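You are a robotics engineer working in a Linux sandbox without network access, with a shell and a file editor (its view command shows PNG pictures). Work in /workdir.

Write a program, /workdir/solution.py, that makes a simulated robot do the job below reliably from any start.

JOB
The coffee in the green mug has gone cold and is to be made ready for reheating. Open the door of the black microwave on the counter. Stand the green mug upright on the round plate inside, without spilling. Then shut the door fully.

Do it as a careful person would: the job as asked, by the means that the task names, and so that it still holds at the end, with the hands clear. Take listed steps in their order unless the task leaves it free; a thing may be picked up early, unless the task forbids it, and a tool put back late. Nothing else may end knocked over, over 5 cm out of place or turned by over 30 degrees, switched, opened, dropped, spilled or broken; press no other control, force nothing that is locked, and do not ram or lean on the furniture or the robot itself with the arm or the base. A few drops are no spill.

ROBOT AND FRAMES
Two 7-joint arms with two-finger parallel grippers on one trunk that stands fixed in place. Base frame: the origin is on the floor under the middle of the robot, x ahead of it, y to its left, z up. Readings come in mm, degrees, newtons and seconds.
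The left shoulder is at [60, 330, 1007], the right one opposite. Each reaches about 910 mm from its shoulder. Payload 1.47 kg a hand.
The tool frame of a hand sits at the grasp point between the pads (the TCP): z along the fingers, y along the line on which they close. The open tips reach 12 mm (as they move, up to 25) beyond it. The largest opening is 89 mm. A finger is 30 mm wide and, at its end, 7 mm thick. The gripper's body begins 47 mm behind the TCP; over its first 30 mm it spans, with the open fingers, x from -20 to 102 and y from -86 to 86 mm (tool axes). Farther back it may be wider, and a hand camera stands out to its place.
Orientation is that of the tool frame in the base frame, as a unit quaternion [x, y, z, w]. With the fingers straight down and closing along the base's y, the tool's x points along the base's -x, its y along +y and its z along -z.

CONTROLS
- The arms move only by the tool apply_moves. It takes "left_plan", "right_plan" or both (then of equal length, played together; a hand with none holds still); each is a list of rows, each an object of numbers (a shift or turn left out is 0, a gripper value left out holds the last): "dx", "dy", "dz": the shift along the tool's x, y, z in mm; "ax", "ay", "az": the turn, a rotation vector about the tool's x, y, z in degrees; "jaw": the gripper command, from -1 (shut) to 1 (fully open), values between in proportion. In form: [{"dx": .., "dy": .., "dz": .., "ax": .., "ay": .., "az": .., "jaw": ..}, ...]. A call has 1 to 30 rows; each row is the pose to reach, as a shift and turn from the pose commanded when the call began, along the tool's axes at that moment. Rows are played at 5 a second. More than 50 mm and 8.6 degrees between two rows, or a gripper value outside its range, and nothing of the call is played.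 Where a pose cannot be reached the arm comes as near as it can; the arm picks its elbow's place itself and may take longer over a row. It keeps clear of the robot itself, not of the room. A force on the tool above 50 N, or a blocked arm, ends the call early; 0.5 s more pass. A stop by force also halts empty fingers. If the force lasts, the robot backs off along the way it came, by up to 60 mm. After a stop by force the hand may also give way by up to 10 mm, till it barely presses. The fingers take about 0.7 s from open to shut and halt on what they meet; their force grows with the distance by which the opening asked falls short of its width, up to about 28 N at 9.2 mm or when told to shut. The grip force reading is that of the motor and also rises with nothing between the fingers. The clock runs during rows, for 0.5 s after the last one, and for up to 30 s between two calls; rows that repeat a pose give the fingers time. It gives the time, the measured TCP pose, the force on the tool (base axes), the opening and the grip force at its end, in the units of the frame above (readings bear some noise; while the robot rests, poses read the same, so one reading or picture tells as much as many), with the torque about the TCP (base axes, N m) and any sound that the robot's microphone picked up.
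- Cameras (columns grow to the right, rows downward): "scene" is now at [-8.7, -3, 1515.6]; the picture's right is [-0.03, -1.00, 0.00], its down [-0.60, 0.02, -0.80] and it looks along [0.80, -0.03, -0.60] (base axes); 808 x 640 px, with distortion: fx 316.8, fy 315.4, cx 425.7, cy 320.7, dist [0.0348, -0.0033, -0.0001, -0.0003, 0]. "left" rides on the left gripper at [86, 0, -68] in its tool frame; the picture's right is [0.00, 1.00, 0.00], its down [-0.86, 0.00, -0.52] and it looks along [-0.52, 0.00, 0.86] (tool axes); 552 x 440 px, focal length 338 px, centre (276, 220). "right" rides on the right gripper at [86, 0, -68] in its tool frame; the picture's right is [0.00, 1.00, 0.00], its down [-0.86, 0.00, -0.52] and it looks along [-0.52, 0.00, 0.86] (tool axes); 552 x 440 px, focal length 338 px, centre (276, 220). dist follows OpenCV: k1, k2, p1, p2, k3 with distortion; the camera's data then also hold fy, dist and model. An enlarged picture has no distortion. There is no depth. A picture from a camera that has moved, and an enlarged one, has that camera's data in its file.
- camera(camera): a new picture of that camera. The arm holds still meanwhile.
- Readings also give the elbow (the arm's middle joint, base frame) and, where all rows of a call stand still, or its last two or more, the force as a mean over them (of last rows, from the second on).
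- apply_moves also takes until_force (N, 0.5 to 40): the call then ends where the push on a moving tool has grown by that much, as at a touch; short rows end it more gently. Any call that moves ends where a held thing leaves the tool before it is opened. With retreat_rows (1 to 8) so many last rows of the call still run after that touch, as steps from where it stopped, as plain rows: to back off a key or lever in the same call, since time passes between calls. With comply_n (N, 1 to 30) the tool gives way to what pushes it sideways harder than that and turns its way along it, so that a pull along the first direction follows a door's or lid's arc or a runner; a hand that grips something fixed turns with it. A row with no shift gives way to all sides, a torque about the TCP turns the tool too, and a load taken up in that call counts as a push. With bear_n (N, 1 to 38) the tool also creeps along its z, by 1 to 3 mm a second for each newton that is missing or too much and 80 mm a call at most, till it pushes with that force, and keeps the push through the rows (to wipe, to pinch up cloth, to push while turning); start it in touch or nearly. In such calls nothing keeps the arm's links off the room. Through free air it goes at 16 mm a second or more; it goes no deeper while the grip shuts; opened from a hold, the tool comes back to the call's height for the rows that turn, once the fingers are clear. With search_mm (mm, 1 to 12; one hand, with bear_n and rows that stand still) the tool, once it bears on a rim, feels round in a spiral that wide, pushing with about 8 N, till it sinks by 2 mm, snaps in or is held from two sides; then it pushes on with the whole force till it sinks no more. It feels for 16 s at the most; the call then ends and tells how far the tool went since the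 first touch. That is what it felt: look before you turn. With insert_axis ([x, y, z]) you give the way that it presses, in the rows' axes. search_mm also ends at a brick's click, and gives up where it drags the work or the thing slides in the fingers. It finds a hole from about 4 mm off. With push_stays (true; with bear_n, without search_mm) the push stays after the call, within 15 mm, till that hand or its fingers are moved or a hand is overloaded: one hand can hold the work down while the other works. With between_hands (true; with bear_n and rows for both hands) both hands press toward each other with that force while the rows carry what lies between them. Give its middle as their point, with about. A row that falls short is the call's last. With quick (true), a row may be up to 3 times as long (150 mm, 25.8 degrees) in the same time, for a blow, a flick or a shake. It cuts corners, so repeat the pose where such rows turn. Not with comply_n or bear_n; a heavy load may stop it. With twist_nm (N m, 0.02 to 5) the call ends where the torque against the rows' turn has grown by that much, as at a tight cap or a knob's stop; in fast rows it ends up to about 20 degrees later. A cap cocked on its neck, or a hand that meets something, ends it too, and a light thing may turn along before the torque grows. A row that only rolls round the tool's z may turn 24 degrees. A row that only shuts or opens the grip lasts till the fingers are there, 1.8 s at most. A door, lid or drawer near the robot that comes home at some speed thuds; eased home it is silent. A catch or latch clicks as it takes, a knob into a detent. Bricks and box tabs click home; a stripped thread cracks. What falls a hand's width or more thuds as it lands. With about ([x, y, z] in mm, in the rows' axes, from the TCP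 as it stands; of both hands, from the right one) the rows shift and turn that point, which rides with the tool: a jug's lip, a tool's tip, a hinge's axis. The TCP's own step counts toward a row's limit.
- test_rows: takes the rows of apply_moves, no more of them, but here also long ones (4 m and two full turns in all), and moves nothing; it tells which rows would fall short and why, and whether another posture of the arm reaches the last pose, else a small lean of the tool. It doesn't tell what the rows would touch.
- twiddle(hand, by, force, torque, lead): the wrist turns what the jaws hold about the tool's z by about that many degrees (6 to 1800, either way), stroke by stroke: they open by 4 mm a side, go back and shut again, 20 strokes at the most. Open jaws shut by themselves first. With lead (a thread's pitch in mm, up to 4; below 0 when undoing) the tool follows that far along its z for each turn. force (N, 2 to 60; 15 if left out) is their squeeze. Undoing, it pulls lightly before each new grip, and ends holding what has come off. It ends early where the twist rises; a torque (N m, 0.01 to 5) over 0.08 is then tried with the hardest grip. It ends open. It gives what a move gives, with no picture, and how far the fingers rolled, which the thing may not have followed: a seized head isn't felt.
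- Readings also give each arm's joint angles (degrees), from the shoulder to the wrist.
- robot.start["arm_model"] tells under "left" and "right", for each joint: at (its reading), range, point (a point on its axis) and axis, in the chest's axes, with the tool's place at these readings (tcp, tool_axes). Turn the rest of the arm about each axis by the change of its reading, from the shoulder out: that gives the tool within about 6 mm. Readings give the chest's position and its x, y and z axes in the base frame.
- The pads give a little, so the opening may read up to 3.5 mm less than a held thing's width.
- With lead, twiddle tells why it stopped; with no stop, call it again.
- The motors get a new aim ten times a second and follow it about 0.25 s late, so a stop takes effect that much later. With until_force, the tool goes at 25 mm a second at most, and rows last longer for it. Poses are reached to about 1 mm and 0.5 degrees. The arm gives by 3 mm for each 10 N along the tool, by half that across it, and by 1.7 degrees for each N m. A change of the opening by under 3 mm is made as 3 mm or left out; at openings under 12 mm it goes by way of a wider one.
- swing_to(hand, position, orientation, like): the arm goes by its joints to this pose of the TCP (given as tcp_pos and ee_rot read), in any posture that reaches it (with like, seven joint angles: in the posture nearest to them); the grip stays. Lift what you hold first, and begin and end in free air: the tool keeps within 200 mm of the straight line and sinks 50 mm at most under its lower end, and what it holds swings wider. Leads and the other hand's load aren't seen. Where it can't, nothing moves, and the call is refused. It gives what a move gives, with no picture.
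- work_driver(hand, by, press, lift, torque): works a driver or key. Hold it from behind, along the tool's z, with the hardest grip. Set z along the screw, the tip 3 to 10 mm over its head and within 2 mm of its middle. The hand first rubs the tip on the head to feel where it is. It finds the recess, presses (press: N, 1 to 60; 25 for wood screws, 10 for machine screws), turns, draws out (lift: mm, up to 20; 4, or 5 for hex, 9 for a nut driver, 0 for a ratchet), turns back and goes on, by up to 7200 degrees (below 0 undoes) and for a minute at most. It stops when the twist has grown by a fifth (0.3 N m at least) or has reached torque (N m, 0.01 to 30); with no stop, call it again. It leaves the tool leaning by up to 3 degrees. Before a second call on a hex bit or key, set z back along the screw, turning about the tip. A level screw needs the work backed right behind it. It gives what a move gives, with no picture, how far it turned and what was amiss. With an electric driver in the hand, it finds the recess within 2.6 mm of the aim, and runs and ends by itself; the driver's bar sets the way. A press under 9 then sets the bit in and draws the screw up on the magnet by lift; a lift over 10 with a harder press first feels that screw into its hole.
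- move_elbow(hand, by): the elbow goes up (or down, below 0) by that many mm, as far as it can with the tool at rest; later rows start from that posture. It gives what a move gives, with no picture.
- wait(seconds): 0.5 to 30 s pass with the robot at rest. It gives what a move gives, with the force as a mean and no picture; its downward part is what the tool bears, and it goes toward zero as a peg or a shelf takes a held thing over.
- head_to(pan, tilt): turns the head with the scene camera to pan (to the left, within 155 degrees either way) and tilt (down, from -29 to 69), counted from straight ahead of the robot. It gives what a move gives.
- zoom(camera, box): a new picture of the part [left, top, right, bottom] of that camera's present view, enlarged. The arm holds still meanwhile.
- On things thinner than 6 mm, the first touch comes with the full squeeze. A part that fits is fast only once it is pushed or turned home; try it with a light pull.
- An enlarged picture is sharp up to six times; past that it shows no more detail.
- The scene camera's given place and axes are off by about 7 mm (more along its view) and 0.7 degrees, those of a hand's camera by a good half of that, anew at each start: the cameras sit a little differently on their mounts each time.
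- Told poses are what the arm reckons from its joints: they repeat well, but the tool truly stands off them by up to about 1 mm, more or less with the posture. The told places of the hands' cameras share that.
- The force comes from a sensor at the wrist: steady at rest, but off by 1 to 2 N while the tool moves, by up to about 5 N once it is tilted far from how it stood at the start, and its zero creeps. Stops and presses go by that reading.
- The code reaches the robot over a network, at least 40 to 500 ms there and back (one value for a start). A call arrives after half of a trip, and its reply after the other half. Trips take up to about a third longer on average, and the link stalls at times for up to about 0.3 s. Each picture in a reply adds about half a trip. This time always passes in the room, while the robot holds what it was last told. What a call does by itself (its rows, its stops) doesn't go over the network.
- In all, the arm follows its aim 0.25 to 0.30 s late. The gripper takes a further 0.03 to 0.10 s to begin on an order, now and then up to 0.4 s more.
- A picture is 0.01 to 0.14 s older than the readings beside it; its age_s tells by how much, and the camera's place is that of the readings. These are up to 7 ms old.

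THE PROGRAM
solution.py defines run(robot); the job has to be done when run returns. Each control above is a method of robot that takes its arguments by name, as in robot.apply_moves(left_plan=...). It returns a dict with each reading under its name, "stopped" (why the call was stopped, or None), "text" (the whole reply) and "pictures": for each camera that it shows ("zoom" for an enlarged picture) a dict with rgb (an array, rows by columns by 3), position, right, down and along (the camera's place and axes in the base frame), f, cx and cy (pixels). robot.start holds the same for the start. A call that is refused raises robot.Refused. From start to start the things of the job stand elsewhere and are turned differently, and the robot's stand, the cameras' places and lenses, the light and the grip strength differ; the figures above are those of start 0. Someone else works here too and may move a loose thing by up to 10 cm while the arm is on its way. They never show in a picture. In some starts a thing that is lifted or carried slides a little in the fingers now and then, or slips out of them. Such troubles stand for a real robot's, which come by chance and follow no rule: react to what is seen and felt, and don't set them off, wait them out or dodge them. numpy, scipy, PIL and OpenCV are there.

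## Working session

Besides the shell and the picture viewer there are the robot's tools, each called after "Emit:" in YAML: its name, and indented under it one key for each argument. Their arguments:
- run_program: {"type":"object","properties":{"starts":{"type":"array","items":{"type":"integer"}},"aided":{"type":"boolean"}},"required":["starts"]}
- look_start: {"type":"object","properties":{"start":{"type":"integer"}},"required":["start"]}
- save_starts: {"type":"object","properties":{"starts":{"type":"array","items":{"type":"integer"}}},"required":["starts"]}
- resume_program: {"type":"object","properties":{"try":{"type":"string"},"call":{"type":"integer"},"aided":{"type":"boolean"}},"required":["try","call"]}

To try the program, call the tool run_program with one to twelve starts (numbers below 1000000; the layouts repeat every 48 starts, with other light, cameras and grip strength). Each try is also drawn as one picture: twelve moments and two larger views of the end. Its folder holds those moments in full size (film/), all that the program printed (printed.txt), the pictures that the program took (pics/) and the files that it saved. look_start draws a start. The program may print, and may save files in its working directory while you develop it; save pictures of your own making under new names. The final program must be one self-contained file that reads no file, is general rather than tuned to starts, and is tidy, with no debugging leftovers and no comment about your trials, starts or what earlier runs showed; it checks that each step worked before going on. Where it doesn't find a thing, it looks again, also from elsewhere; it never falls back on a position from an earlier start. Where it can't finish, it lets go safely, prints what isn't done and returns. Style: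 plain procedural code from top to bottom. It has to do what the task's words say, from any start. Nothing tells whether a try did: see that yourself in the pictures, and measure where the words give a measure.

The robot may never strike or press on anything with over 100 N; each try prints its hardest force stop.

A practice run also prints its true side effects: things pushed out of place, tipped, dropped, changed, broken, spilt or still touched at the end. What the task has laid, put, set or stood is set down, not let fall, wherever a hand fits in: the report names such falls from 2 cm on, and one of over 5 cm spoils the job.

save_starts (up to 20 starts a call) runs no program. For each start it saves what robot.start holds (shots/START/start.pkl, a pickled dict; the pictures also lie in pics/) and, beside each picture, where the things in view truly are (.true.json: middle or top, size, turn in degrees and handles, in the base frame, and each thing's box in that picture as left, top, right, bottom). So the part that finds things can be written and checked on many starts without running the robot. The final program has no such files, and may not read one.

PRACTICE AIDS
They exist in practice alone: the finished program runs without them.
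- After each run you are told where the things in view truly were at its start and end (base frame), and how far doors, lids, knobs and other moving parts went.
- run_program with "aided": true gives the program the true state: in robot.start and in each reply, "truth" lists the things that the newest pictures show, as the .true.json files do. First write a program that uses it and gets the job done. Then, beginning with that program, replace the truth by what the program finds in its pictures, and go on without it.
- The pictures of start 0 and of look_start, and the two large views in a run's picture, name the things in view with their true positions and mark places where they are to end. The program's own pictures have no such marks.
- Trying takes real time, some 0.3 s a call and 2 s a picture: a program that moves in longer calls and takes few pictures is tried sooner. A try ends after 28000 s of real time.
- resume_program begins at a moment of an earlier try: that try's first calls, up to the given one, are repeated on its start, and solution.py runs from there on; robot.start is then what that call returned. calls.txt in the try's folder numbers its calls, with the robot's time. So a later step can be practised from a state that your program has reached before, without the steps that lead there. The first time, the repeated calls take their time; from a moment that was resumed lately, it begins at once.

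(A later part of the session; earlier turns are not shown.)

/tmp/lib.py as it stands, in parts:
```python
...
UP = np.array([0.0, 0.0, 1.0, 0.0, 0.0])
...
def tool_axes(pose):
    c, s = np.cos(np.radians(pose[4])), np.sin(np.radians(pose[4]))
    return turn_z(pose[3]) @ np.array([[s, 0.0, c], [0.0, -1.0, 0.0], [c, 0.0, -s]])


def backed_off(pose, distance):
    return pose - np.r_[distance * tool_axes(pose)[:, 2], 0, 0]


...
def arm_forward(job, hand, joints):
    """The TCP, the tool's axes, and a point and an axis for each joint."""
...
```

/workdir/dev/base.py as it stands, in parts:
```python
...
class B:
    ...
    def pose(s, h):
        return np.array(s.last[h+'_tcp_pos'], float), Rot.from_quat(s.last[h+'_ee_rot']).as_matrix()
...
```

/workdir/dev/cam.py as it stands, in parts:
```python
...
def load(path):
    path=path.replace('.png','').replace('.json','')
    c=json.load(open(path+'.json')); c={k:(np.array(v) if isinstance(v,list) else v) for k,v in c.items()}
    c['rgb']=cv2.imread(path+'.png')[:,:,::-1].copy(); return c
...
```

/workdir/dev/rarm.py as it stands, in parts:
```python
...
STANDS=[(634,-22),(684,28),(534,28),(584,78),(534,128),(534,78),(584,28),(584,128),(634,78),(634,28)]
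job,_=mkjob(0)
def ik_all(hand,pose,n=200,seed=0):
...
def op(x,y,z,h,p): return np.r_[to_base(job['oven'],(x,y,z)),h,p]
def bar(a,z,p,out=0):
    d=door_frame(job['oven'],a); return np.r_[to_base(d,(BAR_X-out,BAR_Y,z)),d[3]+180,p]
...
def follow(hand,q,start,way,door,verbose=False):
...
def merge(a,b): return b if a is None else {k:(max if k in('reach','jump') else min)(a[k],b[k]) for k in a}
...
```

```bash
cd /workdir; cat dev/p5_main.py
```

```text
# ---------------------------------------------------------------- the mug

def holds_mug(job, hand):
    return 70 < job["now"][hand + "_grip_width"] < 83


def take_mug(job, hand, mug, grip):
    """From the stand-off, come at the mug and grip it. Returns the mug's pose as gripped, or None with the hand backed off."""
    height = grip[2] - mug[2]
    for back in (55, 0):
        seen = see_mug(job, hand, mug)
        if seen is None or np.linalg.norm(seen[:2] - mug[:2]) > 15 or not grip_fits(seen[3], grip[3], grip[4], 8):
            break
        mug = np.r_[seen[:3], mug[3] + wrap(seen[3] - mug[3])]
        grip = grip_pose(mug, grip[3], grip[4], height)
        way = [backed_off(grip, back + 40), backed_off(grip, back)]
        if move(job, hand, way, 10, until_force=7) and np.linalg.norm(job["pose"][hand][:3] - grip[:3]) > 6:
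            break
    else:
        set_jaws(job, hand, -1)
        if holds_mug(job, hand):
            return mug
        set_jaws(job, hand, 1)
    travel(job, hand, [backed_off(grip, STAND_OFF)], 20)
    return None


def set_down(job, hand, level, height):
    """Lower the mug, gripped that high over its foot, until the surface at that level bears it; let go and back off."""
    pose = job["pose"][hand]
    move(job, hand, [np.r_[pose[:2], level + height - 10, pose[3:]]], 3, until_force=4)
    set_jaws(job, hand, 1)
    travel(job, hand, [backed_off(job["pose"][hand], STAND_OFF)], 20)


def transfer(job, hand, mug, way, level, slack):
    """Carry the gripped mug along the way and stand it on the surface at that level.

    If it sinks in the fingers by more than the slack or meets something, it is put back. Returns whether it got there.
    """
    height = gripped = job["pose"][hand][2] - mug[2]
    see_held(job, hand, mug, height)
    for leg, pose in enumerate(way):
        inside = to_frame(job["oven"], pose[:3])[0] > 0 > to_frame(job["oven"], pose[:3])[1] and pose[2] < job["oven"][2] + CAVITY_ROOF
        stopped = move(job, hand, [pose], 10, 5, until_force=8) if inside else move(job, hand, [pose], 20, 5)
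        if stopped: dbg(job, hand, "carried")
        if not holds_mug(job, hand):
            travel(job, hand, [job["pose"][hand] + 50 * UP])
            set_jaws(job, hand, 1)
            return False
        height = see_held(job, hand, mug, height)
        if stopped or (height - gripped > slack and leg < len(way) - 1):
            travel(job, hand, way[:max(leg, 1)][::-1], 20, 5)
            set_down(job, hand, mug[2], height)
            return False
    if height - gripped > 2: print("sag", hand, round(height - gripped))
    set_down(job, hand, level, height)
    return True


def look_from_above(job, mug):
    """Bring the left hand's camera over the mug. Returns the mug's pose as seen from there, or None."""
    for back, heading, pitch in ((170, -10, 50), (190, -35, 45), (190, 15, 45), (220, -20, 35)):
        found = route(job, "left", backed_off(grip_pose(mug, heading, pitch, 60), back), mug)
        if found:
            travel(job, "left", found[0][:-2] + found[0][-1:])
            return see_mug(job, "left", mug, "above")
    return None


def stage_mug(job):
    """With the left hand, stand the mug on top of the oven. Returns its pose there."""
    for _ in range(8):
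        park(job, "left")
        mug = spot_mug(job)
        if mug is not None:
            mug = look_from_above(job, mug)
        plan = None if mug is None else plan_transfer(job, mug)
        if plan is None:
            continue
        coming, grip, place = plan
        print("plan", np.round(grip[3:]), np.round(place))
        reachable(job, "left", coming + [grip] + carry_way(job, grip, mug, place)[0])
        travel(job, "left", coming)
        mug = take_mug(job, "left", mug, grip)
        if mug is None:
            continue
        way, end = carry_way(job, job["pose"]["left"], mug, place)
        if transfer(job, "left", mug, way, place[2], 22) and place[2] > job["oven"][2] + OVEN_TOP / 2:
            mug = see_mug(job, "left", place, "placed")
            if mug is not None:
                park(job, "left")
                return mug
    raise Failed("the mug could not be fetched")


def oven_pose(job, x, y, z, heading, pitch):
    return np.r_[to_base(job["oven"], (x, y, z)), job["oven"][3] + heading, pitch]


def load_mug(job, mug):
    """With the right hand, take the mug from the top of the oven and stand it on the plate."""
    oven = job["oven"]
    hub = oven_pose(job, -90, -160, 370, 25, 15)
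    for _ in range(4):
        travel(job, "right", [hub])
        mug = see_mug(job, "right", mug, "hub")
        heading = oven[3] + np.clip(wrap(mug[3] - oven[3]), 15, 35)
        grip = grip_pose(mug, heading, 15, 27)
        travel(job, "right", [backed_off(grip, STAND_OFF) + 20 * UP, backed_off(grip, STAND_OFF)])
        gripped = take_mug(job, "right", mug, grip)
        if gripped is None:
            continue
        mug, start = gripped, job["pose"]["right"]
        way = [start + CARRY_HEIGHT * UP, oven_pose(job, -85, PLATE[1], start[2] - oven[2] + CARRY_HEIGHT, 0, 15),
               oven_pose(job, -85, PLATE[1], 103, 0, 15), oven_pose(job, PLATE[0] - 5, PLATE[1], 103, 0, 15)]
        if transfer(job, "right", mug, way, oven[2] + PLATE[2], 15):
            break
    else:
        raise Failed("the mug could not be put in")
    see_mug(job, "right", np.r_[to_base(oven, PLATE), oven[3]], "inside")
    travel(job, "right", [way[2]])
    see_cavity(job)
    travel(job, "right", [way[1], hub])


# ---------------------------------------------------------------- the door

def bar_pose(job, angle, height=BAR_HIGH - 22, out=0.0):
    """The right hand's pose over the top of the door's bar, with the door at that angle."""
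    door = door_frame(job["oven"], angle)
    return np.r_[to_base(door, (BAR_X - out, BAR_Y, height)), door[3] + 180, 100]


def grip_bar(job, angle):
    set_jaws(job, "right", 0.1)
    travel(job, "right", [bar_pose(job, angle, OVER_DOOR, 15)])
    angle = see_door(job, angle)
    travel(job, "right", [bar_pose(job, angle, 260)])
    zero = force(job, "right")
    move(job, "right", [bar_pose(job, angle)], 10, until_force=8)
    set_jaws(job, "right", -1)
    return angle, zero


def swing_door(job, start, end, zero):
    """Lead the gripped bar round the hinge, giving way to what the door does not let the hand do."""
    count = int(np.ceil(abs(end - start) / 15))
    log = []
    for _ in range(count):
        pose, hinge = job["pose"]["right"], job["oven"][:3]
        along = turn_z(pose[3])[:, 1]
        give = along * ((force(job, "right") - zero) @ along) / STIFFNESS
        turns = np.linspace(0, (start - end) / count, 5)[1:]
        stopped = move(job, "right", [np.r_[hinge + turn_z(turn) @ (pose[:3] + give - hinge), pose[3] + turn, pose[4]] for turn in turns], 25)
        log.append(np.round((force(job, "right") - zero) @ turn_z(job["pose"]["right"][3])).astype(int).tolist())
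        if stopped: print("swing", stopped)
    print("swung", np.abs(log).max(axis=0))


def leave_bar(job, angle):
    set_jaws(job, "right", 0.1)
    travel(job, "right", [bar_pose(job, angle, OVER_DOOR, 15)], 20)
    see_door(job, angle)
    set_jaws(job, "right", 1)


def open_door(job):
    travel(job, "right", [bar_pose(job, 0, OVER_DOOR + 50, 30)])
    angle, zero = grip_bar(job, 0)
    pulls = []
    for k in range(1, 12):
        move(job, "right", [job["pose"]["right"] + [-2, 0, 0, 0, 0]], 2)
        pulls.append((round(job["oven"][0] - 38 - job["pose"]["right"][0], 1), job["now"]["right_ft_force"][0]))
        if pulls[-1][0] > 8: break
    print("pull", max(p[1] for p in pulls))
    swing_door(job, 2, DOOR_OPEN, zero)
    leave_bar(job, DOOR_OPEN)


def shut_door(job):
    angle, zero = grip_bar(job, DOOR_OPEN)
    swing_door(job, angle, 3, zero)
    pulls = []
    for k in range(1, 20):
        move(job, "right", [job["pose"]["right"] + [2, -0.2, 0, 0, 0]], 2)
        pulls.append((round(float(job["oven"][0] - 38 - job["pose"]["right"][0]), 1), job["now"]["right_ft_force"][0], *[l for l in job["now"]["text"].split("\n") if "click" in l or "ound" in l]))
        if pulls[-1][1] < -30: break
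    print("push", min(p[1] for p in pulls if p[0] > 2), [p for p in pulls if len(p) > 2], pulls[-1])
    leave_bar(job, 0)


def run(robot):
    job = {"robot": robot, "now": {}, "pose": {"left": np.r_[0, 0, 0, -180.0, 90], "right": np.r_[0, 0, 0, 180.0, 90]}}
    note(job, robot.start)
    try:
        for hand in ("right", "left"):
            park(job, hand)
            calibrate_camera(job, hand)
        survey(job)
        travel(job, "right", [oven_pose(job, -130, -290, 390, 170, 100)])
        see_oven(job)
        park(job, "right")
        mug = stage_mug(job)
        open_door(job)
        load_mug(job, mug)
        shut_door(job)
        park(job, "right")
        shoot(job, "scene", "end")
    except Failed as reason:
        dbg(job, "right", "fail"); dbg(job, "left", "fail")
        print("Not done:", reason)
```

```bash
cd /workdir; cat dev/rarm.py dev/plantest.py dev/cam.py dev/held.py dev/mont.py dev/table.py; ls shots | head -60; ls shots/0; cat solution.py | tail -80
```

```text
exec(open('dev/plantest.py').read().split("if __name__")[0])
STANDS=[(634,-22),(684,28),(534,28),(584,78),(534,128),(534,78),(584,28),(584,128),(634,78),(634,28)]
job,_=mkjob(0)
def ik_all(hand,pose,n=200,seed=0):
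    rng=np.random.default_rng(seed); low,high=np.array(job['now']['arm_model'][hand]['range']).T; out=[]
    for _ in range(n):
        q=rng.uniform(low+10,high-10)
        for it in range(40):
            tcp,turn,points,axes=arm_forward(job,hand,q)
            e=np.r_[(pose[:3]-tcp)/1000,Rotation.from_matrix(tool_axes(pose)@turn.T).as_rotvec()]
            if np.abs(e).max()<1e-3: break
            J=np.vstack([np.cross(axes,tcp-points).T/1000,axes.T]); d=np.degrees(J.T@np.linalg.solve(J@J.T+1e-4*np.eye(6),e)); q=q+d*min(1,25/np.abs(d).max())
        else: continue
        q=wrap(q)
        if min((q-low).min(),(high-q).min())>8 and all(np.abs(q-o).max()>20 for o in out): out.append(q)
    return out
def op(x,y,z,h,p): return np.r_[to_base(job['oven'],(x,y,z)),h,p]
def bar(a,z,p,out=0):
    d=door_frame(job['oven'],a); return np.r_[to_base(d,(BAR_X-out,BAR_Y,z)),d[3]+180,p]
def gaps(balls,a):
    l=to_frame(job['oven'],balls[:,:3]); d=to_frame(door_frame(job['oven'],a),balls[:,:3])
    g=[box_distance(l,(-55,-3000,-900),(3000,3000,0)),box_distance(d,(0,-345,13),(30,0,270))]
    for lo,hi in (((30,-462,245),(355,0,270)),((30,-462,0),(355,0,37)),((30,-23,0),(355,0,270)),((0,-462,0),(355,-345,270)),((-25,-430,70),(0,-375,220))): g.append(box_distance(l,lo,hi))
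    return (np.min(g,axis=0)-balls[:,3]).min()
def follow(hand,q,start,way,door,verbose=False):
    low,high=np.array(job['now']['arm_model'][hand]['range']).T; st=dict(q2=999,lim=999,gap=999,hand=999,reach=0,jump=0,trunk=999,head=999,near=999)
    for p in steps(start,way,30,6):
        a=arm_follow(job,hand,q,p)
        if a is None: return None,p
        st['jump']=max(st['jump'],np.abs(a[0]-q).max()); q=a[0]; pts=arm_forward(job,hand,q)[2]
        ang=door if door is not None else 180-p[3]
        st['lim']=min(st['lim'],(q-low).min(),(high-q).min()); st['gap']=min(st['gap'],gaps(a[1],ang)); st['reach']=max(st['reach'],np.linalg.norm(pts[5]-pts[0])); st['near']=min(st['near'],np.linalg.norm(pts[5]-pts[0]))
        st['q2']=min(st['q2'],abs(q[1])); st['hand']=min(st['hand'],gaps(hand_balls(p),ang))
        b=a[1][4:]; st['trunk']=min(st['trunk'],(box_distance(b[:,:3],(-100,-420,0),(110,420,850))-b[:,3]).min()); st['head']=min(st['head'],(box_distance(b[:,:3],(-80,-70,900),(0,70,1560))-b[:,3]).min())
        if verbose: print(p,q,pts[3],pts[5])
    return q,st
def merge(a,b): return b if a is None else {k:(max if k in('reach','jump') else min)(a[k],b[k]) for k in a}
if __name__=='__main__':
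  B=np.array([330,-480,1290,20,3.])
  for q0 in ik_all('right',B,300):
    tot=None; bad=0
    for P in STANDS:
        job['oven']=np.array([*P,900,0.])
        g=op(90,-85,322,15,3); f=backed_off(g,100)
        way=[f+40*UP,f,g,g+35*UP,op(-85,-190,357,8,3),op(-85,-190,121,8,3),op(170,-181,121,0,3),op(170,-181,104,0,3),op(-85,-190,104,8,3),op(-85,-190,357,8,3),B]
        q,st=follow('right',q0,B,way,86)
        if q is None: bad+=1
        else: tot=merge(tot,st)
        if bad>2: break
    if bad<=2: print(q0,'elbow',arm_forward(job,'right',q0)[2][3],'bad',bad,{k:round(v) for k,v in tot.items()},flush=True)
import sys, time, json, pickle
src=open("dev/p1_head.py").read()+open("dev/p4_plan.py").read()
exec(src)
np.set_printoptions(precision=0,suppress=True,linewidth=170)
def layout(s):
    th={}
    for c in ('scene','left','right'):
        for t in json.load(open(f'shots/{s}/pics/000_{c}.true.json'))['things']: th[t['name']]=t
    p=th['microwave door']['pivot']; m=th['mug']; a=np.radians(m['yaw'])
    return np.array([p[0],p[1],900,0.]), np.array([m['centre'][0]-19*np.cos(a),m['centre'][1]-19*np.sin(a),900,m['yaw']])
def mkjob(s):
    st=pickle.load(open(f'shots/{s}/start.pkl','rb')); oven,mug=layout(s)
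    occ=np.zeros((160,260),bool)
    def cell(x,y): return int((x+200)/5),int((y+100)/5)
    for x0,y0,x1,y1 in ((262,335,570,510),(300,770,570,1000)):
        a,b=cell(x0,y0),cell(x1,y1); occ[a[0]:b[0],a[1]:b[1]]=1
    job=dict(now=st,oven=oven,edge=-55,clutter=ndimage.distance_transform_edt(~occ)*5,pose={'left':np.r_[st['left_tcp_pos'],-180,90],'right':np.r_[st['right_tcp_pos'],180,90]})
    return job,mug
def move(job,h,way,check=True):
    q=np.array(job['now'][h+'_joint angles']); worst=1e9
    for p in steps(job['pose'][h],way,35,8):
        a=arm_follow(job,h,q,p)
        if a is None: print('FAIL',h,p,q); return False
        q=a[0]; worst=min(worst,clearance(job,a[1]))
    job['now'][h+'_joint angles']=q; job['pose'][h]=way[-1]; return worst
if __name__=='__main__':
  for s in map(int,sys.argv[1:]):
    job,mug=mkjob(s); p=job['pose']['left']
    move(job,'left',[np.r_[300,p[1]+100,1270,-150,90],np.r_[300,540,1270,-30,90],PARK['left']])
    qp=job['now']['left_joint angles']; o=f'{s} rel {mug-job["oven"]} '
    for it in range(4):
        t=time.time(); pl=plan_transfer(job,mug); t=time.time()-t
        if pl is None: o+=f' NONE {t:.1f}s'; break
        way,grip,place=pl
        o+=f' | g {grip[3:]} gap {clearance(job,hand_balls(grip)):.0f} -> {(place-job["oven"])} az {grip[3]+place[3]-mug[3]:.0f} {t:.1f}s'
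        if place[2]>1000: break
        mug=place.copy(); mug[3]=wrap(mug[3])
    print(o, qp if s<3 else '',flush=True)
import numpy as np, cv2, json
def load(path):
    path=path.replace('.png','').replace('.json','')
    c=json.load(open(path+'.json')); c={k:(np.array(v) if isinstance(v,list) else v) for k,v in c.items()}
    c['rgb']=cv2.imread(path+'.png')[:,:,::-1].copy(); return c
def ray(c,u,v):
    x=(u-c['cx'])/c['f']; y=(v-c['cy'])/c.get('fy',c['f'])
    if 'dist' in c: x,y=cv2.undistortPoints(np.array([[[x,y]]],float),np.eye(3),c['dist'])[0,0]
    return c['along']+x*c['right']+y*c['down']
def hit(c,u,v,ax,val):
    d=ray(c,u,v); return c['position']+d*(val-c['position'][ax])/d[ax]
def proj(c,P):
    d=np.atleast_2d(P)-c['position']; z=d@c['along']; x=d@c['right']/z; y=d@c['down']/z
    if 'dist' in c:
        k1,k2,p1,p2,k3=c['dist']; r=x*x+y*y; g=1+k1*r+k2*r*r+k3*r**3
        x,y=x*g+2*p1*x*y+p2*(r+2*x*x),y*g+p1*(r+2*y*y)+2*p2*x*y
    return np.column_stack([c['cx']+c['f']*x,c['cy']+c.get('fy',c['f'])*y])
import sys,pickle,numpy as np
exec(open('dev/p1_head.py').read())
np.set_printoptions(precision=1,suppress=True,linewidth=170)
for r in sys.argv[1:]:
    print(r)
    for l in pickle.load(open(r+'/log.pkl','rb')):
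        if l['tag']!='held': continue
        m=l['truth'].get('mug'); h=l['camera']; p=l['pose'][h]; a=np.radians(m['yaw'])
        c=np.array([m['centre'][0]-19*np.cos(a),m['centre'][1]-19*np.sin(a),m['foot_top_z'][0]])
        print('  ',h,l['now']['t'],p,'mug rel',(c-p[:3])@turn_z(p[3]),'tilt',m['tilt'],'w',l['now'][h+'_grip_width'],'gf',l['now'][h+'_grip_force'])
import sys, cv2, numpy as np
def mont(files, out, cols, w=None, labels=None):
    ims=[cv2.imread(f) if isinstance(f,str) else f for f in files]
    if w is None: w=ims[0].shape[1]
    h=int(ims[0].shape[0]*w/ims[0].shape[1])
    rows=(len(ims)+cols-1)//cols
    M=np.zeros((rows*h,cols*w,3),np.uint8)
    for i,im in enumerate(ims):
        im=cv2.resize(im,(w,h),interpolation=cv2.INTER_AREA)
        lab=labels[i] if labels else (files[i][-34:] if isinstance(files[i],str) else str(i))
        cv2.putText(im,lab,(3,14),0,0.45,(0,255,255),1)
        M[i//cols*h:(i//cols+1)*h,i%cols*w:(i%cols+1)*w]=im
    cv2.imwrite(out,M)
if __name__=='__main__':
    mont(sys.argv[4:],sys.argv[1],int(sys.argv[2]),int(sys.argv[3]))
import json, pickle, numpy as np, glob, os
for s in range(48):
    if not os.path.exists(f'shots/{s}'): continue
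    th={}
    for c in ('scene','left','right'):
        for t in json.load(open(f'shots/{s}/pics/000_{c}.true.json'))['things']:
            th[t['name']]=t
    st=pickle.load(open(f'shots/{s}/start.pkl','rb'))
    d=th.get('microwave door'); m=th.get('mug'); td=th.get('microwave timer dial')
    o=f'{s:2d} '
    if d:
        p=np.array(d['pivot']);h=np.array(d['handles'][0])
        o+=f"piv {d['pivot']} h {d['handles'][0]} r {np.linalg.norm((h-p)[:2]):.0f} ax {d['axis'][2]} now {d['now']} "
    if td: o+=f"yaw {np.degrees(np.arctan2(td['axis'][1],td['axis'][0])):.1f} "
    if m: o+=f"| mug {m['centre']} sz {m['size']} yaw {m['yaw']} z {m['foot_top_z']} "
    o+=str([k for k in th if k not in('microwave door','mug','microwave timer dial','microwave power dial')])
    print(o)
0
1
10
11
12
13
14
15
16
17
18
19
2
20
21
22
23
24
25
26
27
28
29
3
30
31
32
33
34
35
36
37
38
39
4
40
41
42
43
44
45
46
47
5
6
7
8
9
pics
start.pkl
                    options.append((30 * askew + 0.1 * abs(heading + 15) - 2 * min(gap, 25) + 0.1 * abs(pitch - 45), pose))
    return [pose for _, pose in sorted(options, key=lambda option: option[0])]


def carry_way(job, grip, mug, place):
    """The held mug's way from where it stands to above its new place, and the hand's pose when it is set down."""
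    end = grip_pose(place, grip[3] + place[3] - mug[3], grip[4], grip[2] - mug[2])
    high = max(grip[2], end[2]) + CARRY_HEIGHT
    out = grip + np.r_[turn_z(job["oven"][3]) @ [0, 1, 0], 0, 0] * max(0, 90 - to_frame(job["oven"], mug[:3])[1])
    return [grip + CARRY_HEIGHT * UP, out + (high - grip[2]) * UP, end + (high - end[2]) * UP], end


def top_places(job):
    """Poses for the mug on the oven from which the right hand can take it."""
    return [np.r_[to_base(job["oven"], (x, y, OVEN_TOP)), job["oven"][3] + handle]
            for handle in (15, 0, 30, -15, 45, 60) for x, y in ((95, -90), (82, -55))]


def counter_places(job, mug):
    """Free poses for the mug near the counter's front, those with the handle most turned away first."""
    spots = [to_base(job["oven"], (job["edge"] + 85, y, 0)) for y in range(180, 500, 40)]
    spots = [spot for spot in spots if clutter_distance(job, spot[None])[0] > 130]
    spots.sort(key=lambda spot: np.linalg.norm(spot - job["now"]["chest position"] - [0, 300, 0]))
    return [np.r_[spot, handle] for handle in (0, 30, -30, 60, -60, 90, -90, wrap(mug[3])) for spot in spots[:1]]


def plan_transfer(job, mug):
    """A grip and a place for the left hand: on the oven if it can be done at once, else on the counter for a new grip."""
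    grips, lifted = grip_options(job, mug), {}
    for places in [top_places(job)] + [[place] for place in counter_places(job, mug)]:
        for index, grip in enumerate(grips):
            for place in places:
                heading = wrap(grip[3] + place[3] - mug[3])
                place = np.r_[place[:3], mug[3] + heading - grip[3]]
                way, end = carry_way(job, grip, mug, place)
                if abs(heading) > 130 or not all(within_reach(job, "left", pose) for pose in [grip] + way):
                    continue
                if index not in lifted:
                    front = backed_off(grip, STAND_OFF)
                    coming = route(job, "left", front, mug)
                    lifted[index] = coming and (coming[0], rehearse(job, "left", coming[1], front, [grip], 3))
                if not lifted[index] or lifted[index][1] is None:
                    break
                if rehearse(job, "left", lifted[index][1], grip, way + [end, backed_off(end, STAND_OFF)], 3) is not None:
                    return lifted[index][0], grip, place
    return None


def within_reach(job, hand, pose):
    """A quick test of the wrist's distance from the shoulder."""
    shoulder = np.array(job["now"]["chest position"]) + job["now"]["arm_model"][hand]["point"][0]
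    x, y, z = (pose[:3] - shoulder) @ tool_axes(pose)
    return np.hypot(np.hypot(x, y) - 76, z - 247) < 630


def truth_now(job):
    t=job['now'].get('truth'); t=t['things'] if isinstance(t,dict) else t
    job['truth']={x['name']:x for x in t}
def rel(job,h):
    shoot(job,h,'held'); m=job['truth'].get('mug'); p=job['pose'][h]; a=np.radians(m['yaw'])
    c=np.array([m['centre'][0]-19*np.cos(a),m['centre'][1]-19*np.sin(a),m['foot_top_z'][0]])
    return np.round(np.r_[(c-p[:3])@turn_z(p[3]),m['tilt'],wrap(m['yaw']-p[3])]).astype(int).tolist()
def run(robot):
    job = {"robot": robot, "now": {}, "pose": {"left": np.r_[0, 0, 0, -180.0, 90], "right": np.r_[0, 0, 0, 180.0, 90]}}
    note(job, robot.start)
    for h in ('right','left'): park(job,h); calibrate_camera(job,h)
    survey(job); out=[]
    for it in range(7):
        shoot(job,'scene' if it==0 else 'left','x'); mug=true_mug(job)
        if mug is None: print('tipped',out); return
        if it: out.append(round(float(wrap(mug[3]-g[3]))))
        g=np.r_[mug[:3]+[0,0,49],np.clip(mug[3]-90,-95,-70),8]
        travel(job,'left',([backed_off(g,130)+150*UP] if it==0 else [])+[backed_off(g,70),backed_off(g,30)]); travel(job,'left',[g],10)
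        set_jaws(job,'left',-1)
        d=np.array([0,250,0,0,0])
        s=move(job,'left',[g+40*UP,g+40*UP+d,g+40*UP],20); r=rel(job,'left')
        if s or abs(r[2]+49)>1 or r[3]>1: out+=[r,s and s[:50]]
        move(job,'left',[np.r_[job['pose']['left'][:2],g[2]-4,g[3:]]],5,until_force=4)
        set_jaws(job,'left',0.85); travel(job,'left',[np.r_[job['pose']['left'][:2],g[2:]]]); set_jaws(job,'left',1); travel(job,'left',[backed_off(job['pose']['left'],90)],15)
    print(out)
```

View /workdir/start0/pics/000_scene.png

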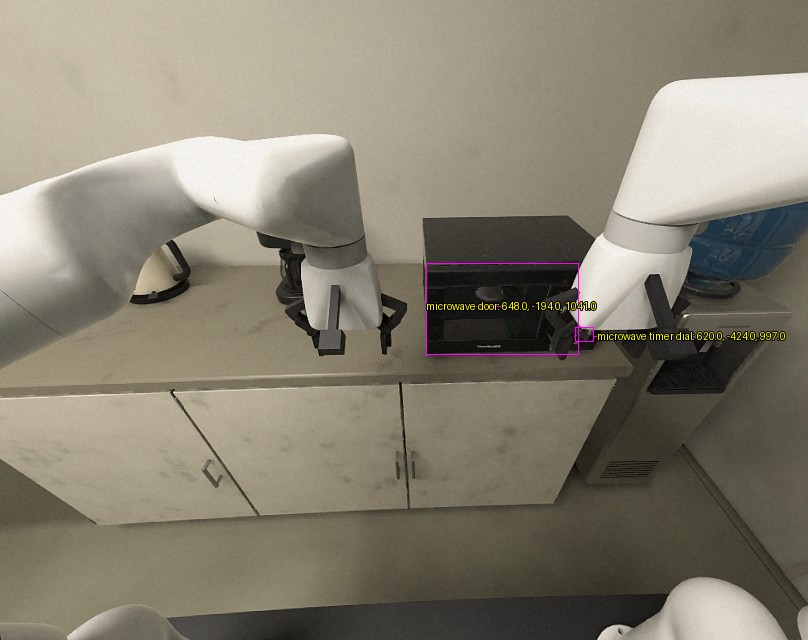

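```bash
cd /workdir; cat > dev/rarm2.py <<'EOF'
import sys
exec(open('dev/rarm.py').read().split("if __name__")[0].replace("exec(open('dev/plantest.py').read().split(\"","") if False else open('dev/rarm.py').read().rsplit("if __name__",1)[0])
def ik_near(hand,pose,like):
    q=np.array(like,float); low,high=np.array(job['now']['arm_model'][hand]['range']).T
    for it in range(200):
        tcp,turn,points,axes=arm_forward(job,hand,q)
        e=np.r_[(pose[:3]-tcp)/1000,Rotation.from_matrix(tool_axes(pose)@turn.T).as_rotvec()]
        J=np.vstack([np.cross(axes,tcp-points).T/1000,axes.T]); Ji=J.T@np.linalg.inv(J@J.T+1e-6*np.eye(6))
        n=(np.eye(7)-Ji@J)@(like-q)*0.3
        d=np.degrees(Ji@e)+n
        if np.abs(e).max()<1e-3 and np.abs(n).max()<0.1: return q
        q=q+d*min(1,10/np.abs(d).max())
    return None
def mugway():
    g=op(90,-75,321,10,3); f=backed_off(g,100)
    B=op(-110,-300,450,10,3)
    return B,[f+40*UP,f,g,g+35*UP,op(-85,-190,356,8,3),op(-85,-190,121,8,3),op(170,-181,121,0,3),op(170,-181,103,0,3),op(-85,-190,103,8,3),op(-85,-190,357,8,3),B]
def doorway():
    A=op(-130,-400,400,150,100)
    pitch=lambda a: 100
    return A,[bar(0,308,112,15),bar(0,255,103),bar(0,205,100)],[bar(a,205,100) for a in np.linspace(0,86,13)],[bar(86,250,95),bar(86,308,70,15),op(-200,-220,330,110,80),op(-200,-400,400,110,80)]
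if __name__=='__main__':
  job['oven']=np.array([600,50,900,0.])
  if sys.argv[1]=='mug':
    for like in ik_all('right',mugway()[0],400):
        tot=None; bad=[]
        for P in STANDS:
            job['oven']=np.array([*P,900,0.]); B,way=mugway(); q0=ik_near('right',B,like)
            q,st=follow('right',q0,B,way,86) if q0 is not None else (None,0)
            if q is None: bad.append(P)
            else: tot=merge(tot,st)
            if len(bad)>1: break
        if len(bad)<=1: print(like,'elbow',arm_forward(job,'right',like)[2][3],'bad',bad,{k:round(v) for k,v in tot.items()},flush=True)
  else:
    for like in ik_all('right',doorway()[0],400):
        tot=None; bad=[]
        for P in STANDS:
            job['oven']=np.array([*P,900,0.]); A,w1,w2,w3=doorway(); q=ik_near('right',A,like); p=A
            for w,d in ((w1,0),(w2,None),(w3,86)):
                if q is None: break
                q,st=follow('right',q,p,w,d); p=w[-1]
                if q is not None: tot=merge(tot,st)
            if q is None: bad.append((P,st))
            if len(bad)>1: break
        if len(bad)<=1: print(like,'elbow',arm_forward(job,'right',like)[2][3],'bad',bad,{k:round(v) for k,v in tot.items()},flush=True)
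EOF
export OMP_NUM_THREADS=1; (timeout 550 python3 dev/rarm2.py mug > /tmp/mug.txt 2>&1 &  timeout 550 python3 dev/rarm2.py door > /tmp/door.txt 2>&1; wait); cat /tmp/mug.txt; echo; cat /tmp/door.txt; python3 -c "
import pickle;s=pickle.load(open('shots/0/start.pkl','rb'));print(s['arm_model']['right'])"
```

```text
[-100.  -93.   27.  135.  122.   89.  -48.] elbow [ 136.  -44. 1036.] bad [(534, 128)] {'q2': 88, 'lim': 2, 'gap': -80, 'hand': 3, 'reach': 590, 'jump': 11, 'trunk': -36, 'head': -87, 'near': 227}
[ -95.   70.  146.  133. -103.   53.   62.] elbow [  64. -592. 1147.] bad [] {'q2': 0, 'lim': 3, 'gap': 50, 'hand': 3, 'reach': 568, 'jump': 30, 'trunk': 141, 'head': 32, 'near': 184}
[ -16.  -36.    4.  119. -110.  -25.  113.] elbow [ -63. -291. 1276.] bad [] {'q2': 0, 'lim': 6, 'gap': -3, 'hand': 3, 'reach': 565, 'jump': 32, 'trunk': 140, 'head': -46, 'near': 205}
[-24. -49.  28. 132.  85.  16. -64.] elbow [-104. -229. 1234.] bad [(634, -22)] {'q2': 0, 'lim': 2, 'gap': -77, 'hand': 3, 'reach': 610, 'jump': 36, 'trunk': 37, 'head': -92, 'near': 244}
[ 17. -43. -12. 136. -52.  -2.  44.] elbow [ -91. -388. 1257.] bad [] {'q2': 5, 'lim': 6, 'gap': -31, 'hand': 3, 'reach': 560, 'jump': 44, 'trunk': 59, 'head': -93, 'near': 166}
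[-106.   41.  159.  121.   88.  -47. -103.] elbow [  35. -482. 1261.] bad [] {'q2': 0, 'lim': 4, 'gap': -44, 'hand': 3, 'reach': 600, 'jump': 29, 'trunk': 61, 'head': -95, 'near': 201}
[ 115.  -89.  -29.  135. -118.   84.   51.] elbow [ 206. -584. 1057.] bad [(634, -22)] {'q2': 54, 'lim': 3, 'gap': 26, 'hand': 3, 'reach': 558, 'jump': 14, 'trunk': 95, 'head': 156, 'near': 169}
[  88.   89. -151.  135.  117.   81.  -51.] elbow [  95.  -39. 1059.] bad [] {'q2': 82, 'lim': 3, 'gap': -80, 'hand': 3, 'reach': 591, 'jump': 10, 'trunk': -43, 'head': -86, 'near': 226}
[ 115.   45. -154.  121.  -84.  -54.  105.] elbow [   6. -164. 1249.] bad [] {'q2': 4, 'lim': 5, 'gap': -33, 'hand': 3, 'reach': 601, 'jump': 20, 'trunk': 14, 'head': -95, 'near': 168}
[   1.  -34.   -1.  112. -148.  -18.  148.] elbow [ -61. -333. 1279.] bad [] {'q2': 0, 'lim': 2, 'gap': 26, 'hand': 3, 'reach': 601, 'jump': 28, 'trunk': 51, 'head': -55, 'near': 210}
[  7. -43.   6. 140.  23.  -4. -18.] elbow [-102. -345. 1257.] bad [(534, 28)] {'q2': 1, 'lim': 5, 'gap': -30, 'hand': 3, 'reach': 618, 'jump': 31, 'trunk': 76, 'head': -67, 'near': 212}
[  2. -43.  13. 137.  50.  -2. -41.] elbow [-103. -325. 1257.] bad [] {'q2': 0, 'lim': 3, 'gap': -31, 'hand': 3, 'reach': 607, 'jump': 25, 'trunk': 72, 'head': -37, 'near': 193}
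[  92.   54. -149.  120.  -74.  -72.  110.] elbow [  79. -118. 1216.] bad [] {'q2': 38, 'lim': 4, 'gap': -43, 'hand': 3, 'reach': 606, 'jump': 23, 'trunk': -18, 'head': -88, 'near': 175}
[-41. -39.  16. 121. -93. -38. 104.] elbow [ -40. -225. 1267.] bad [] {'q2': 2, 'lim': 6, 'gap': -33, 'hand': 3, 'reach': 561, 'jump': 38, 'trunk': 3, 'head': -95, 'near': 167}
[  52.  -37.  -11.  121.   97.  -34. -104.] elbow [ -14. -442. 1273.] bad [] {'q2': 0, 'lim': 9, 'gap': -31, 'hand': 3, 'reach': 601, 'jump': 31, 'trunk': 73, 'head': 97, 'near': 202}
[-62. -69.  34. 132. 102.  50. -61.] elbow [ -36.  -87. 1151.] bad [] {'q2': 49, 'lim': 3, 'gap': -80, 'hand': 3, 'reach': 602, 'jump': 16, 'trunk': -16, 'head': -95, 'near': 235}
[ 11. -43.  -3. 141. -17.  -5.  15.] elbow [ -99. -363. 1257.] bad [] {'q2': 1, 'lim': 7, 'gap': -20, 'hand': 3, 'reach': 563, 'jump': 31, 'trunk': 89, 'head': -87, 'near': 169}
[ 113.   73. -146.  133.  105.   55.  -60.] elbow [ -18.  -73. 1136.] bad [] {'q2': 55, 'lim': 3, 'gap': -80, 'hand': 3, 'reach': 600, 'jump': 13, 'trunk': -27, 'head': -95, 'near': 231}
[ -74.   84.  149.  134. -114.   74.   55.] elbow [ 163. -598. 1084.] bad [] {'q2': 31, 'lim': 2, 'gap': 37, 'hand': 3, 'reach': 560, 'jump': 22, 'trunk': 86, 'head': 156, 'near': 172}
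[ -81.   49.  151.  120.   78.  -64. -107.] elbow [ 114. -514. 1235.] bad [] {'q2': 0, 'lim': 3, 'gap': -31, 'hand': 3, 'reach': 620, 'jump': 101, 'trunk': 73, 'head': 29, 'near': 191}
[-98. -59.  31. 119. -69. -80. 114.] elbow [ 117. -108. 1197.] bad [(534, 28)] {'q2': 49, 'lim': 2, 'gap': -45, 'hand': 3, 'reach': 613, 'jump': 15, 'trunk': -19, 'head': -84, 'near': 205}
[-77. -49.  29. 120. -78. -63. 107.] elbow [  41. -137. 1233.] bad [] {'q2': 35, 'lim': 6, 'gap': -31, 'hand': 3, 'reach': 600, 'jump': 20, 'trunk': 0, 'head': -95, 'near': 172}

{'at': [68.37, -37.14, -24.41, 101.44, -15.61, 112.36, -137.58], 'range': [[-175.0, 175.0], [-116.0, 118.0], [-175.0, 175.0], [-3.0, 181.0], [-175.0, 175.0], [-95.0, 178.0], [-175.0, 175.0]], 'point': [[60.0, -330.0, 0.0], [60.0, -330.0, 0.0], [-5.2, -494.4, 233.6], [29.0, -467.0, 262.4], [256.0, -288.1, 461.9], [256.0, -288.1, 461.9], [312.1, -236.7, 364.9]], 'axis': [[0.0, 0.0, 1.0], [-0.9296, 0.3685, 0.0], [-0.2225, -0.5612, 0.7972], [-0.7251, 0.6418, 0.2495], [0.6828, 0.6235, 0.3808], [-0.6745, 0.7383, 0.0006], [-0.0002, 0.0007, -1.0]], 'slides': [False, False, False, False, False, False, False], 'tcp': [312.1, -236.6, 215.1], 'tool_axes': [[-1.0, 0.0, 0.0002], [0.0, 1.0, 0.0007], [-0.0002, 0.0007, -1.0]]}
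```

```bash
cd /workdir; cat > dev/rarm3.py <<'EOF'
import sys
exec(open('dev/rarm2.py').read().rsplit("if __name__",1)[0])
def mugway():
    g=op(90,-75,321,10,3); f=backed_off(g,100)
    return f+40*UP,[f,g,g+30*UP,op(-45,-190,351,8,3),op(-45,-190,121,8,3),op(170,-181,121,0,3),op(170,-181,103,0,3),op(-45,-190,103,8,3),op(-45,-190,357,8,3)]
job['oven']=np.array([600,50,900,0.])
if sys.argv[1]=='mug':
  for like in ([60,-30,-25,122,-118,28,104],[85,-40,-38,126,-120,45,95],[109,-57,-49,132,-124,60,85]):
    print(like)
    for P in STANDS:
        job['oven']=np.array([*P,900,0.]); H,way=mugway(); q0=ik_near('right',H,np.array(like,float))
        B=op(-60,-330,430,10,3)
        qb,sb=follow('right',q0,H,[B],86)
        q,st=follow('right',q0,H,way+[B],86)
        print('  ',P,'qB',qb,'end',q,{k:round(v) for k,v in st.items()} if q is not None else st)
else:
  for like in ([45,-35,-43,80,-28,124,-99],[62,-37,-45,68,-36,134,-124]):
    print(like)
    for P in STANDS:
        job['oven']=np.array([*P,900,0.]); A,w1,w2,w3=doorway(); q=ik_near('right',A,np.array(like,float)); p=A; o=f'   {P} {q}'; tot=None
        for w,d in ((w1,0),(w2,None),(w3,86)):
            if q is None: break
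            q,st=follow('right',q,p,w,d); p=w[-1]; o+=f' {q}'
            if q is not None: tot=merge(tot,st)
            else: o+=f' at {st}'
        print(o,tot and {k:round(v) for k,v in tot.items()})
EOF
export OMP_NUM_THREADS=1; (timeout 550 python3 dev/rarm3.py mug > /tmp/mug.txt 2>&1 &  timeout 550 python3 dev/rarm3.py door > /tmp/door.txt 2>&1; wait); cat /tmp/mug.txt; echo; cat /tmp/door.txt
```

```text
[60, -30, -25, 122, -118, 28, 104]
   (634, -22) qB [  37.  -27.  -45.  111. -118.  -14.   98.] end [  40.  -27.  -45.  107. -133.  -14.  114.] {'q2': 1, 'lim': 5, 'gap': 50, 'hand': 3, 'reach': 562, 'jump': 23, 'trunk': 237, 'head': 166, 'near': 309}
   (684, 28) qB [  51.  -18.  -50.   99. -140.  -10.  127.] end None [ 666. -161. 1021.    7.    3.]
   (534, 28) qB [ 48. -60. -33. 137. -87.  19.  58.] end [ 53. -63. -34. 137. -89.  24.  58.] {'q2': 1, 'lim': 5, 'gap': 50, 'hand': 3, 'reach': 478, 'jump': 8, 'trunk': 164, 'head': 157, 'near': 226}
   (584, 78) qB [ 50. -44. -33. 128. -98.  15.  75.] end [ 52. -46. -34. 129. -98.  17.  75.] {'q2': 1, 'lim': 8, 'gap': 49, 'hand': 3, 'reach': 533, 'jump': 8, 'trunk': 198, 'head': 155, 'near': 297}
   (534, 128) qB [ 57. -52. -25. 135. -96.  30.  76.] end [ 59. -53. -25. 135. -96.  32.  76.] {'q2': 0, 'lim': 18, 'gap': 50, 'hand': 3, 'reach': 517, 'jump': 7, 'trunk': 163, 'head': 150, 'near': 286}
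   (534, 78) qB [ 53. -57. -29. 136. -92.  25.  68.] end [ 54. -57. -29. 136. -93.  26.  68.] {'q2': 0, 'lim': 11, 'gap': 50, 'hand': 3, 'reach': 496, 'jump': 7, 'trunk': 164, 'head': 156, 'near': 255}
   (584, 28) qB [ 44. -45. -37. 129. -91.   7.  66.] end [ 59. -55. -41. 130. -97.  21.  63.] {'q2': 0, 'lim': 2, 'gap': 50, 'hand': 3, 'reach': 519, 'jump': 15, 'trunk': 198, 'head': 157, 'near': 271}
   (584, 128) qB [  54.  -41.  -29.  127. -100.   21.   82.] end [  57.  -42.  -31.  127. -101.   23.   81.] {'q2': 1, 'lim': 15, 'gap': 50, 'hand': 3, 'reach': 550, 'jump': 8, 'trunk': 198, 'head': 149, 'near': 325}
   (634, 78) qB [  44.  -30.  -36.  118. -104.    4.   87.] end [  49.  -32.  -38.  119. -104.    6.   85.] {'q2': 0, 'lim': 6, 'gap': 50, 'hand': 3, 'reach': 569, 'jump': 10, 'trunk': 237, 'head': 158, 'near': 343}
   (634, 28) qB [  36.  -28.  -38.  116. -106.   -7.   89.] end None [ 670. -159. 1021.    5.    3.]
[85, -40, -38, 126, -120, 45, 95]
   (634, -22) qB [ 68. -55. -53. 121. -98.  18.  56.] end [  31.  -25.  -42.  114. -101.  -17.   83.] {'q2': 22, 'lim': 5, 'gap': 50, 'hand': 3, 'reach': 526, 'jump': 15, 'trunk': 237, 'head': 251, 'near': 306}
   (684, 28) qB [  88.  -57.  -57.  114. -110.   30.   62.] end [  81.  -48.  -59.  113. -107.   20.   67.] {'q2': 38, 'lim': 9, 'gap': 50, 'hand': 3, 'reach': 569, 'jump': 9, 'trunk': 220, 'head': 321, 'near': 358}
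   (534, 28) qB [ 68. -72. -35. 137. -96.  39.  57.] end None [ 570. -159. 1003.    5.    3.]
   (584, 78) qB [  71.  -57.  -39.  130. -104.   33.   70.] end None [ 529. -205. 1306.    9.    3.]
   (534, 128) qB [  76.  -61.  -30.  135. -102.   47.   73.] end [  82.  -64.  -31.  136. -105.   53.   71.] {'q2': 1, 'lim': 10, 'gap': 50, 'hand': 3, 'reach': 518, 'jump': 9, 'trunk': 164, 'head': 106, 'near': 282}
   (534, 78) qB [  72.  -67.  -32.  137. -100.   43.   65.] end None [ 479. -205. 1306.    9.    3.]
   (584, 28) qB [  68.  -62.  -42.  130. -100.   30.   61.] end None [ 539. -162. 1050.    8.    3.]
   (584, 128) qB [  72.  -50.  -36.  128. -105.   35.   77.] end [  80.  -55.  -38.  129. -107.   42.   75.] {'q2': 1, 'lim': 8, 'gap': 50, 'hand': 3, 'reach': 552, 'jump': 9, 'trunk': 198, 'head': 111, 'near': 324}
   (634, 78) qB [  64.  -40.  -45.  120. -105.   17.   78.] end None [ 643. -110. 1021.    6.    3.]
   (634, 28) qB [  72.  -52.  -50.  122. -104.   23.   66.] end None [ 584. -209. 1281.    9.    3.]
[109, -57, -49, 132, -124, 60, 85]
   (634, -22) qB [  86.  -76.  -49.  123. -107.   41.   49.] end [  86.  -75.  -49.  123. -107.   41.   49.] {'q2': 55, 'lim': 3, 'gap': 50, 'hand': 3, 'reach': 512, 'jump': 12, 'trunk': 194, 'head': 337, 'near': 300}
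   (684, 28) qB [  98.  -70.  -54.  116. -115.   43.   55.] end [  96.  -68.  -54.  116. -114.   42.   56.] {'q2': 56, 'lim': 6, 'gap': 50, 'hand': 3, 'reach': 564, 'jump': 9, 'trunk': 201, 'head': 340, 'near': 354}
   (534, 28) qB [  86.  -85.  -33.  138. -104.   58.   53.] end [  82.  -82.  -34.  138. -102.   54.   54.] {'q2': 45, 'lim': 13, 'gap': 46, 'hand': 3, 'reach': 454, 'jump': 7, 'trunk': 164, 'head': 225, 'near': 213}
   (584, 78) qB [  92.  -74.  -40.  132. -112.   56.   62.] end [  87.  -69.  -40.  131. -109.   50.   64.] {'q2': 41, 'lim': 16, 'gap': 50, 'hand': 3, 'reach': 510, 'jump': 8, 'trunk': 198, 'head': 254, 'near': 281}
   (534, 128) qB [  97.  -73.  -32.  137. -110.   67.   67.] end [  89.  -68.  -32.  136. -107.   59.   70.] {'q2': 13, 'lim': 18, 'gap': 49, 'hand': 3, 'reach': 503, 'jump': 14, 'trunk': 164, 'head': 196, 'near': 276}
   (534, 78) qB [  91.  -79.  -32.  138. -108.   63.   60.] end [  85.  -75.  -33.  138. -105.   56.   62.] {'q2': 34, 'lim': 20, 'gap': 48, 'hand': 3, 'reach': 478, 'jump': 9, 'trunk': 164, 'head': 206, 'near': 241}
   (584, 28) qB [  87.  -78.  -41.  132. -108.   51.   55.] end [  82.  -74.  -41.  131. -106.   46.   57.] {'q2': 48, 'lim': 11, 'gap': 50, 'hand': 3, 'reach': 490, 'jump': 8, 'trunk': 198, 'head': 271, 'near': 260}
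   (584, 128) qB [ 100.  -70.  -40.  131. -115.   62.   67.] end [  95.  -66.  -40.  130. -113.   57.   69.] {'q2': 37, 'lim': 19, 'gap': 45, 'hand': 3, 'reach': 532, 'jump': 8, 'trunk': 198, 'head': 245, 'near': 308}
   (634, 78) qB [  97.  -70.  -47.  125. -116.   52.   62.] end [  93.  -67.  -47.  124. -114.   48.   64.] {'q2': 49, 'lim': 12, 'gap': 50, 'hand': 3, 'reach': 544, 'jump': 7, 'trunk': 224, 'head': 302, 'near': 323}
   (634, 28) qB [  91.  -73.  -47.  124. -112.   46.   56.] end [  88.  -70.  -48.  124. -111.   42.   57.] {'q2': 52, 'lim': 8, 'gap': 50, 'hand': 3, 'reach': 527, 'jump': 7, 'trunk': 214, 'head': 317, 'near': 307}

[45, -35, -43, 80, -28, 124, -99]
   (634, -22) [ 115.  -29.  -76.   52.  -46.  122. -140.] [ 112.  -48.  -74.   90.  -52.   93. -149.] [ 87.  -7. -29. 100.  -9.  94. -36.] None at [ 434. -422. 1300.  110.   80.] {'q2': 7, 'lim': 25, 'gap': 135, 'hand': 6, 'reach': 614, 'jump': 9, 'trunk': 261, 'head': 145, 'near': 429}
   (684, 28) None None
   (534, 28) [  67.  -27.  -39.   77.  -28.  116. -134.] [  79.  -34.  -54.  112.  -32.   81. -149.] [ 60.  -6.   9. 100.  -3.  95. -25.] [ 56. -27. -40.  74.  -9. 127. -97.] {'q2': 6, 'lim': 25, 'gap': 135, 'hand': 6, 'reach': 586, 'jump': 6, 'trunk': 284, 'head': 87, 'near': 391}
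   (584, 78) [  62.  -11.  -45.   69.  -16.  111. -140.] [  72.   -9.  -55.  102.  -11.   73. -162.] [ 65.   7.   1.  85.  -5.  97. -27.] [  48.  -12.  -41.   68.    2.  124. -101.] {'q2': 1, 'lim': 13, 'gap': 135, 'hand': 6, 'reach': 600, 'jump': 8, 'trunk': 311, 'head': 94, 'near': 429}
   (534, 128) [  66.  -19.  -33.   76.  -21.  114. -126.] [  75.  -18.  -47.  109.  -19.   76. -148.] [ 73.  14.   1.  76.  -4. 100. -20.] [ 57. -24. -31.  77.  -3. 122. -84.] {'q2': 1, 'lim': 27, 'gap': 135, 'hand': 6, 'reach': 593, 'jump': 7, 'trunk': 305, 'head': 68, 'near': 426}
   (534, 78) [  66.  -23.  -36.   77.  -25.  115. -130.] [  78.  -26.  -51.  111.  -25.   78. -148.] [ 67.   3.   5.  89.  -4.  97. -22.] [ 56. -26. -35.  76.  -6. 125. -90.] {'q2': 1, 'lim': 27, 'gap': 135, 'hand': 6, 'reach': 580, 'jump': 6, 'trunk': 297, 'head': 75, 'near': 407}
   (584, 28) [  66.  -14.  -52.   69.  -20.  111. -144.] [  80.  -18.  -64.  103.  -19.   75. -161.] [ 60.  -2.   4.  96.  -5.  95. -30.] [  48.  -11.  -50.   65.    1.  126. -110.] {'q2': 2, 'lim': 14, 'gap': 135, 'hand': 6, 'reach': 607, 'jump': 9, 'trunk': 301, 'head': 103, 'near': 412}
   (584, 128) [  59.   -7.  -39.   67.  -13.  111. -136.] [  65.   -4.  -46.  100.   -6.   73. -160.] [ 71.  18.  -3.  70.  -4. 101. -26.] [ 48. -12. -35.  69.   4. 122. -95.] {'q2': 0, 'lim': 15, 'gap': 134, 'hand': 6, 'reach': 605, 'jump': 8, 'trunk': 298, 'head': 83, 'near': 449}
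   (634, 78) [  39.    5.  -39.   57.   -2.  111. -151.] [  44.    6.  -36.   91.    2.   74. -172.] [ 72.  12. -12.  79.  -3.  98. -34.] [  40.    5.  -52.   54.   16.  128. -113.] {'q2': 0, 'lim': 3, 'gap': 135, 'hand': 6, 'reach': 626, 'jump': 19, 'trunk': 308, 'head': 102, 'near': 455}
   (634, 28) [  34.    5.  -42.   57.   -1.  110. -157.] None at [ 588. -289. 1182.  180.  108.] None
[62, -37, -45, 68, -36, 134, -124]
   (634, -22) [ 116.  -31.  -73.   52.  -49.  123. -139.] [ 113.  -51.  -72.   89.  -55.   96. -147.] [ 91.  -7. -33. 100. -10.  94. -35.] None at [ 434. -422. 1300.  110.   80.] {'q2': 7, 'lim': 26, 'gap': 135, 'hand': 6, 'reach': 614, 'jump': 9, 'trunk': 254, 'head': 147, 'near': 430}
   (684, 28) None None
   (534, 28) [  76.  -30.  -41.   77.  -33.  119. -130.] [  88.  -42.  -56.  111.  -40.   87. -143.] [ 69.  -6.   1. 100.  -4.  95. -24.] [ 66. -31. -42.  73. -13. 128. -91.] {'q2': 6, 'lim': 31, 'gap': 135, 'hand': 6, 'reach': 587, 'jump': 6, 'trunk': 278, 'head': 90, 'near': 394}
   (584, 78) [  81.  -16.  -55.   68.  -23.  113. -134.] [  95.  -21.  -70.  101.  -24.   77. -152.] [ 77.   7. -12.  85.  -3.  97. -29.] [ 65. -17. -50.  68.  -4. 124. -96.] {'q2': 1, 'lim': 23, 'gap': 135, 'hand': 6, 'reach': 600, 'jump': 8, 'trunk': 304, 'head': 88, 'near': 431}
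   (534, 128) [  76.  -22.  -38.   75.  -25.  116. -122.] [  88.  -24.  -55.  108.  -26.   78. -142.] [ 80.  14.  -8.  76.  -2. 100. -22.] [ 67. -27. -35.  77.  -7. 123. -79.] {'q2': 1, 'lim': 32, 'gap': 135, 'hand': 6, 'reach': 593, 'jump': 6, 'trunk': 304, 'head': 61, 'near': 427}
   (534, 78) [  76.  -27.  -39.   77.  -29.  117. -126.] [  89.  -34.  -56.  110.  -33.   82. -142.] [ 76.   3.  -4.  89.  -4.  97. -22.] [ 67. -30. -38.  76. -10. 125. -84.] {'q2': 1, 'lim': 32, 'gap': 135, 'hand': 6, 'reach': 581, 'jump': 6, 'trunk': 291, 'head': 73, 'near': 409}
   (584, 28) [  85.  -22.  -57.   68.  -30.  115. -136.] [  97.  -34.  -69.  102.  -37.   83. -148.] [ 75.  -2. -10.  96.  -5.  95. -30.] [  71.  -19.  -59.   64.   -8.  126. -101.] {'q2': 2, 'lim': 25, 'gap': 135, 'hand': 6, 'reach': 607, 'jump': 7, 'trunk': 290, 'head': 105, 'near': 415}
   (584, 128) [  73.   -9.  -49.   67.  -16.  112. -133.] [  82.   -5.  -61.  100.   -8.   74. -158.] [ 79.  18. -14.  70.  -0. 101. -28.] [ 62. -14. -44.  69.   0. 122. -91.] {'q2': 0, 'lim': 17, 'gap': 134, 'hand': 6, 'reach': 605, 'jump': 9, 'trunk': 297, 'head': 72, 'near': 450}
   (634, 78) [ 126.  -28.  -76.   53.  -45.  123. -127.] [ 125.  -47.  -76.   87.  -53.   94. -138.] [104.  18. -54.  78.   8.  98. -42.] [109. -23. -78.  54. -16. 128. -88.] {'q2': 0, 'lim': 35, 'gap': 136, 'hand': 6, 'reach': 625, 'jump': 8, 'trunk': 264, 'head': 63, 'near': 463}
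   (634, 28) [ 119.  -29.  -74.   54.  -46.  122. -133.] [ 118.  -48.  -74.   89.  -53.   94. -143.] [ 99.   3. -42.  90.  -4.  95. -37.] [108. -24. -81.  51. -19. 130. -94.] {'q2': 1, 'lim': 30, 'gap': 135, 'hand': 6, 'reach': 630, 'jump': 8, 'trunk': 261, 'head': 113, 'near': 444}
```

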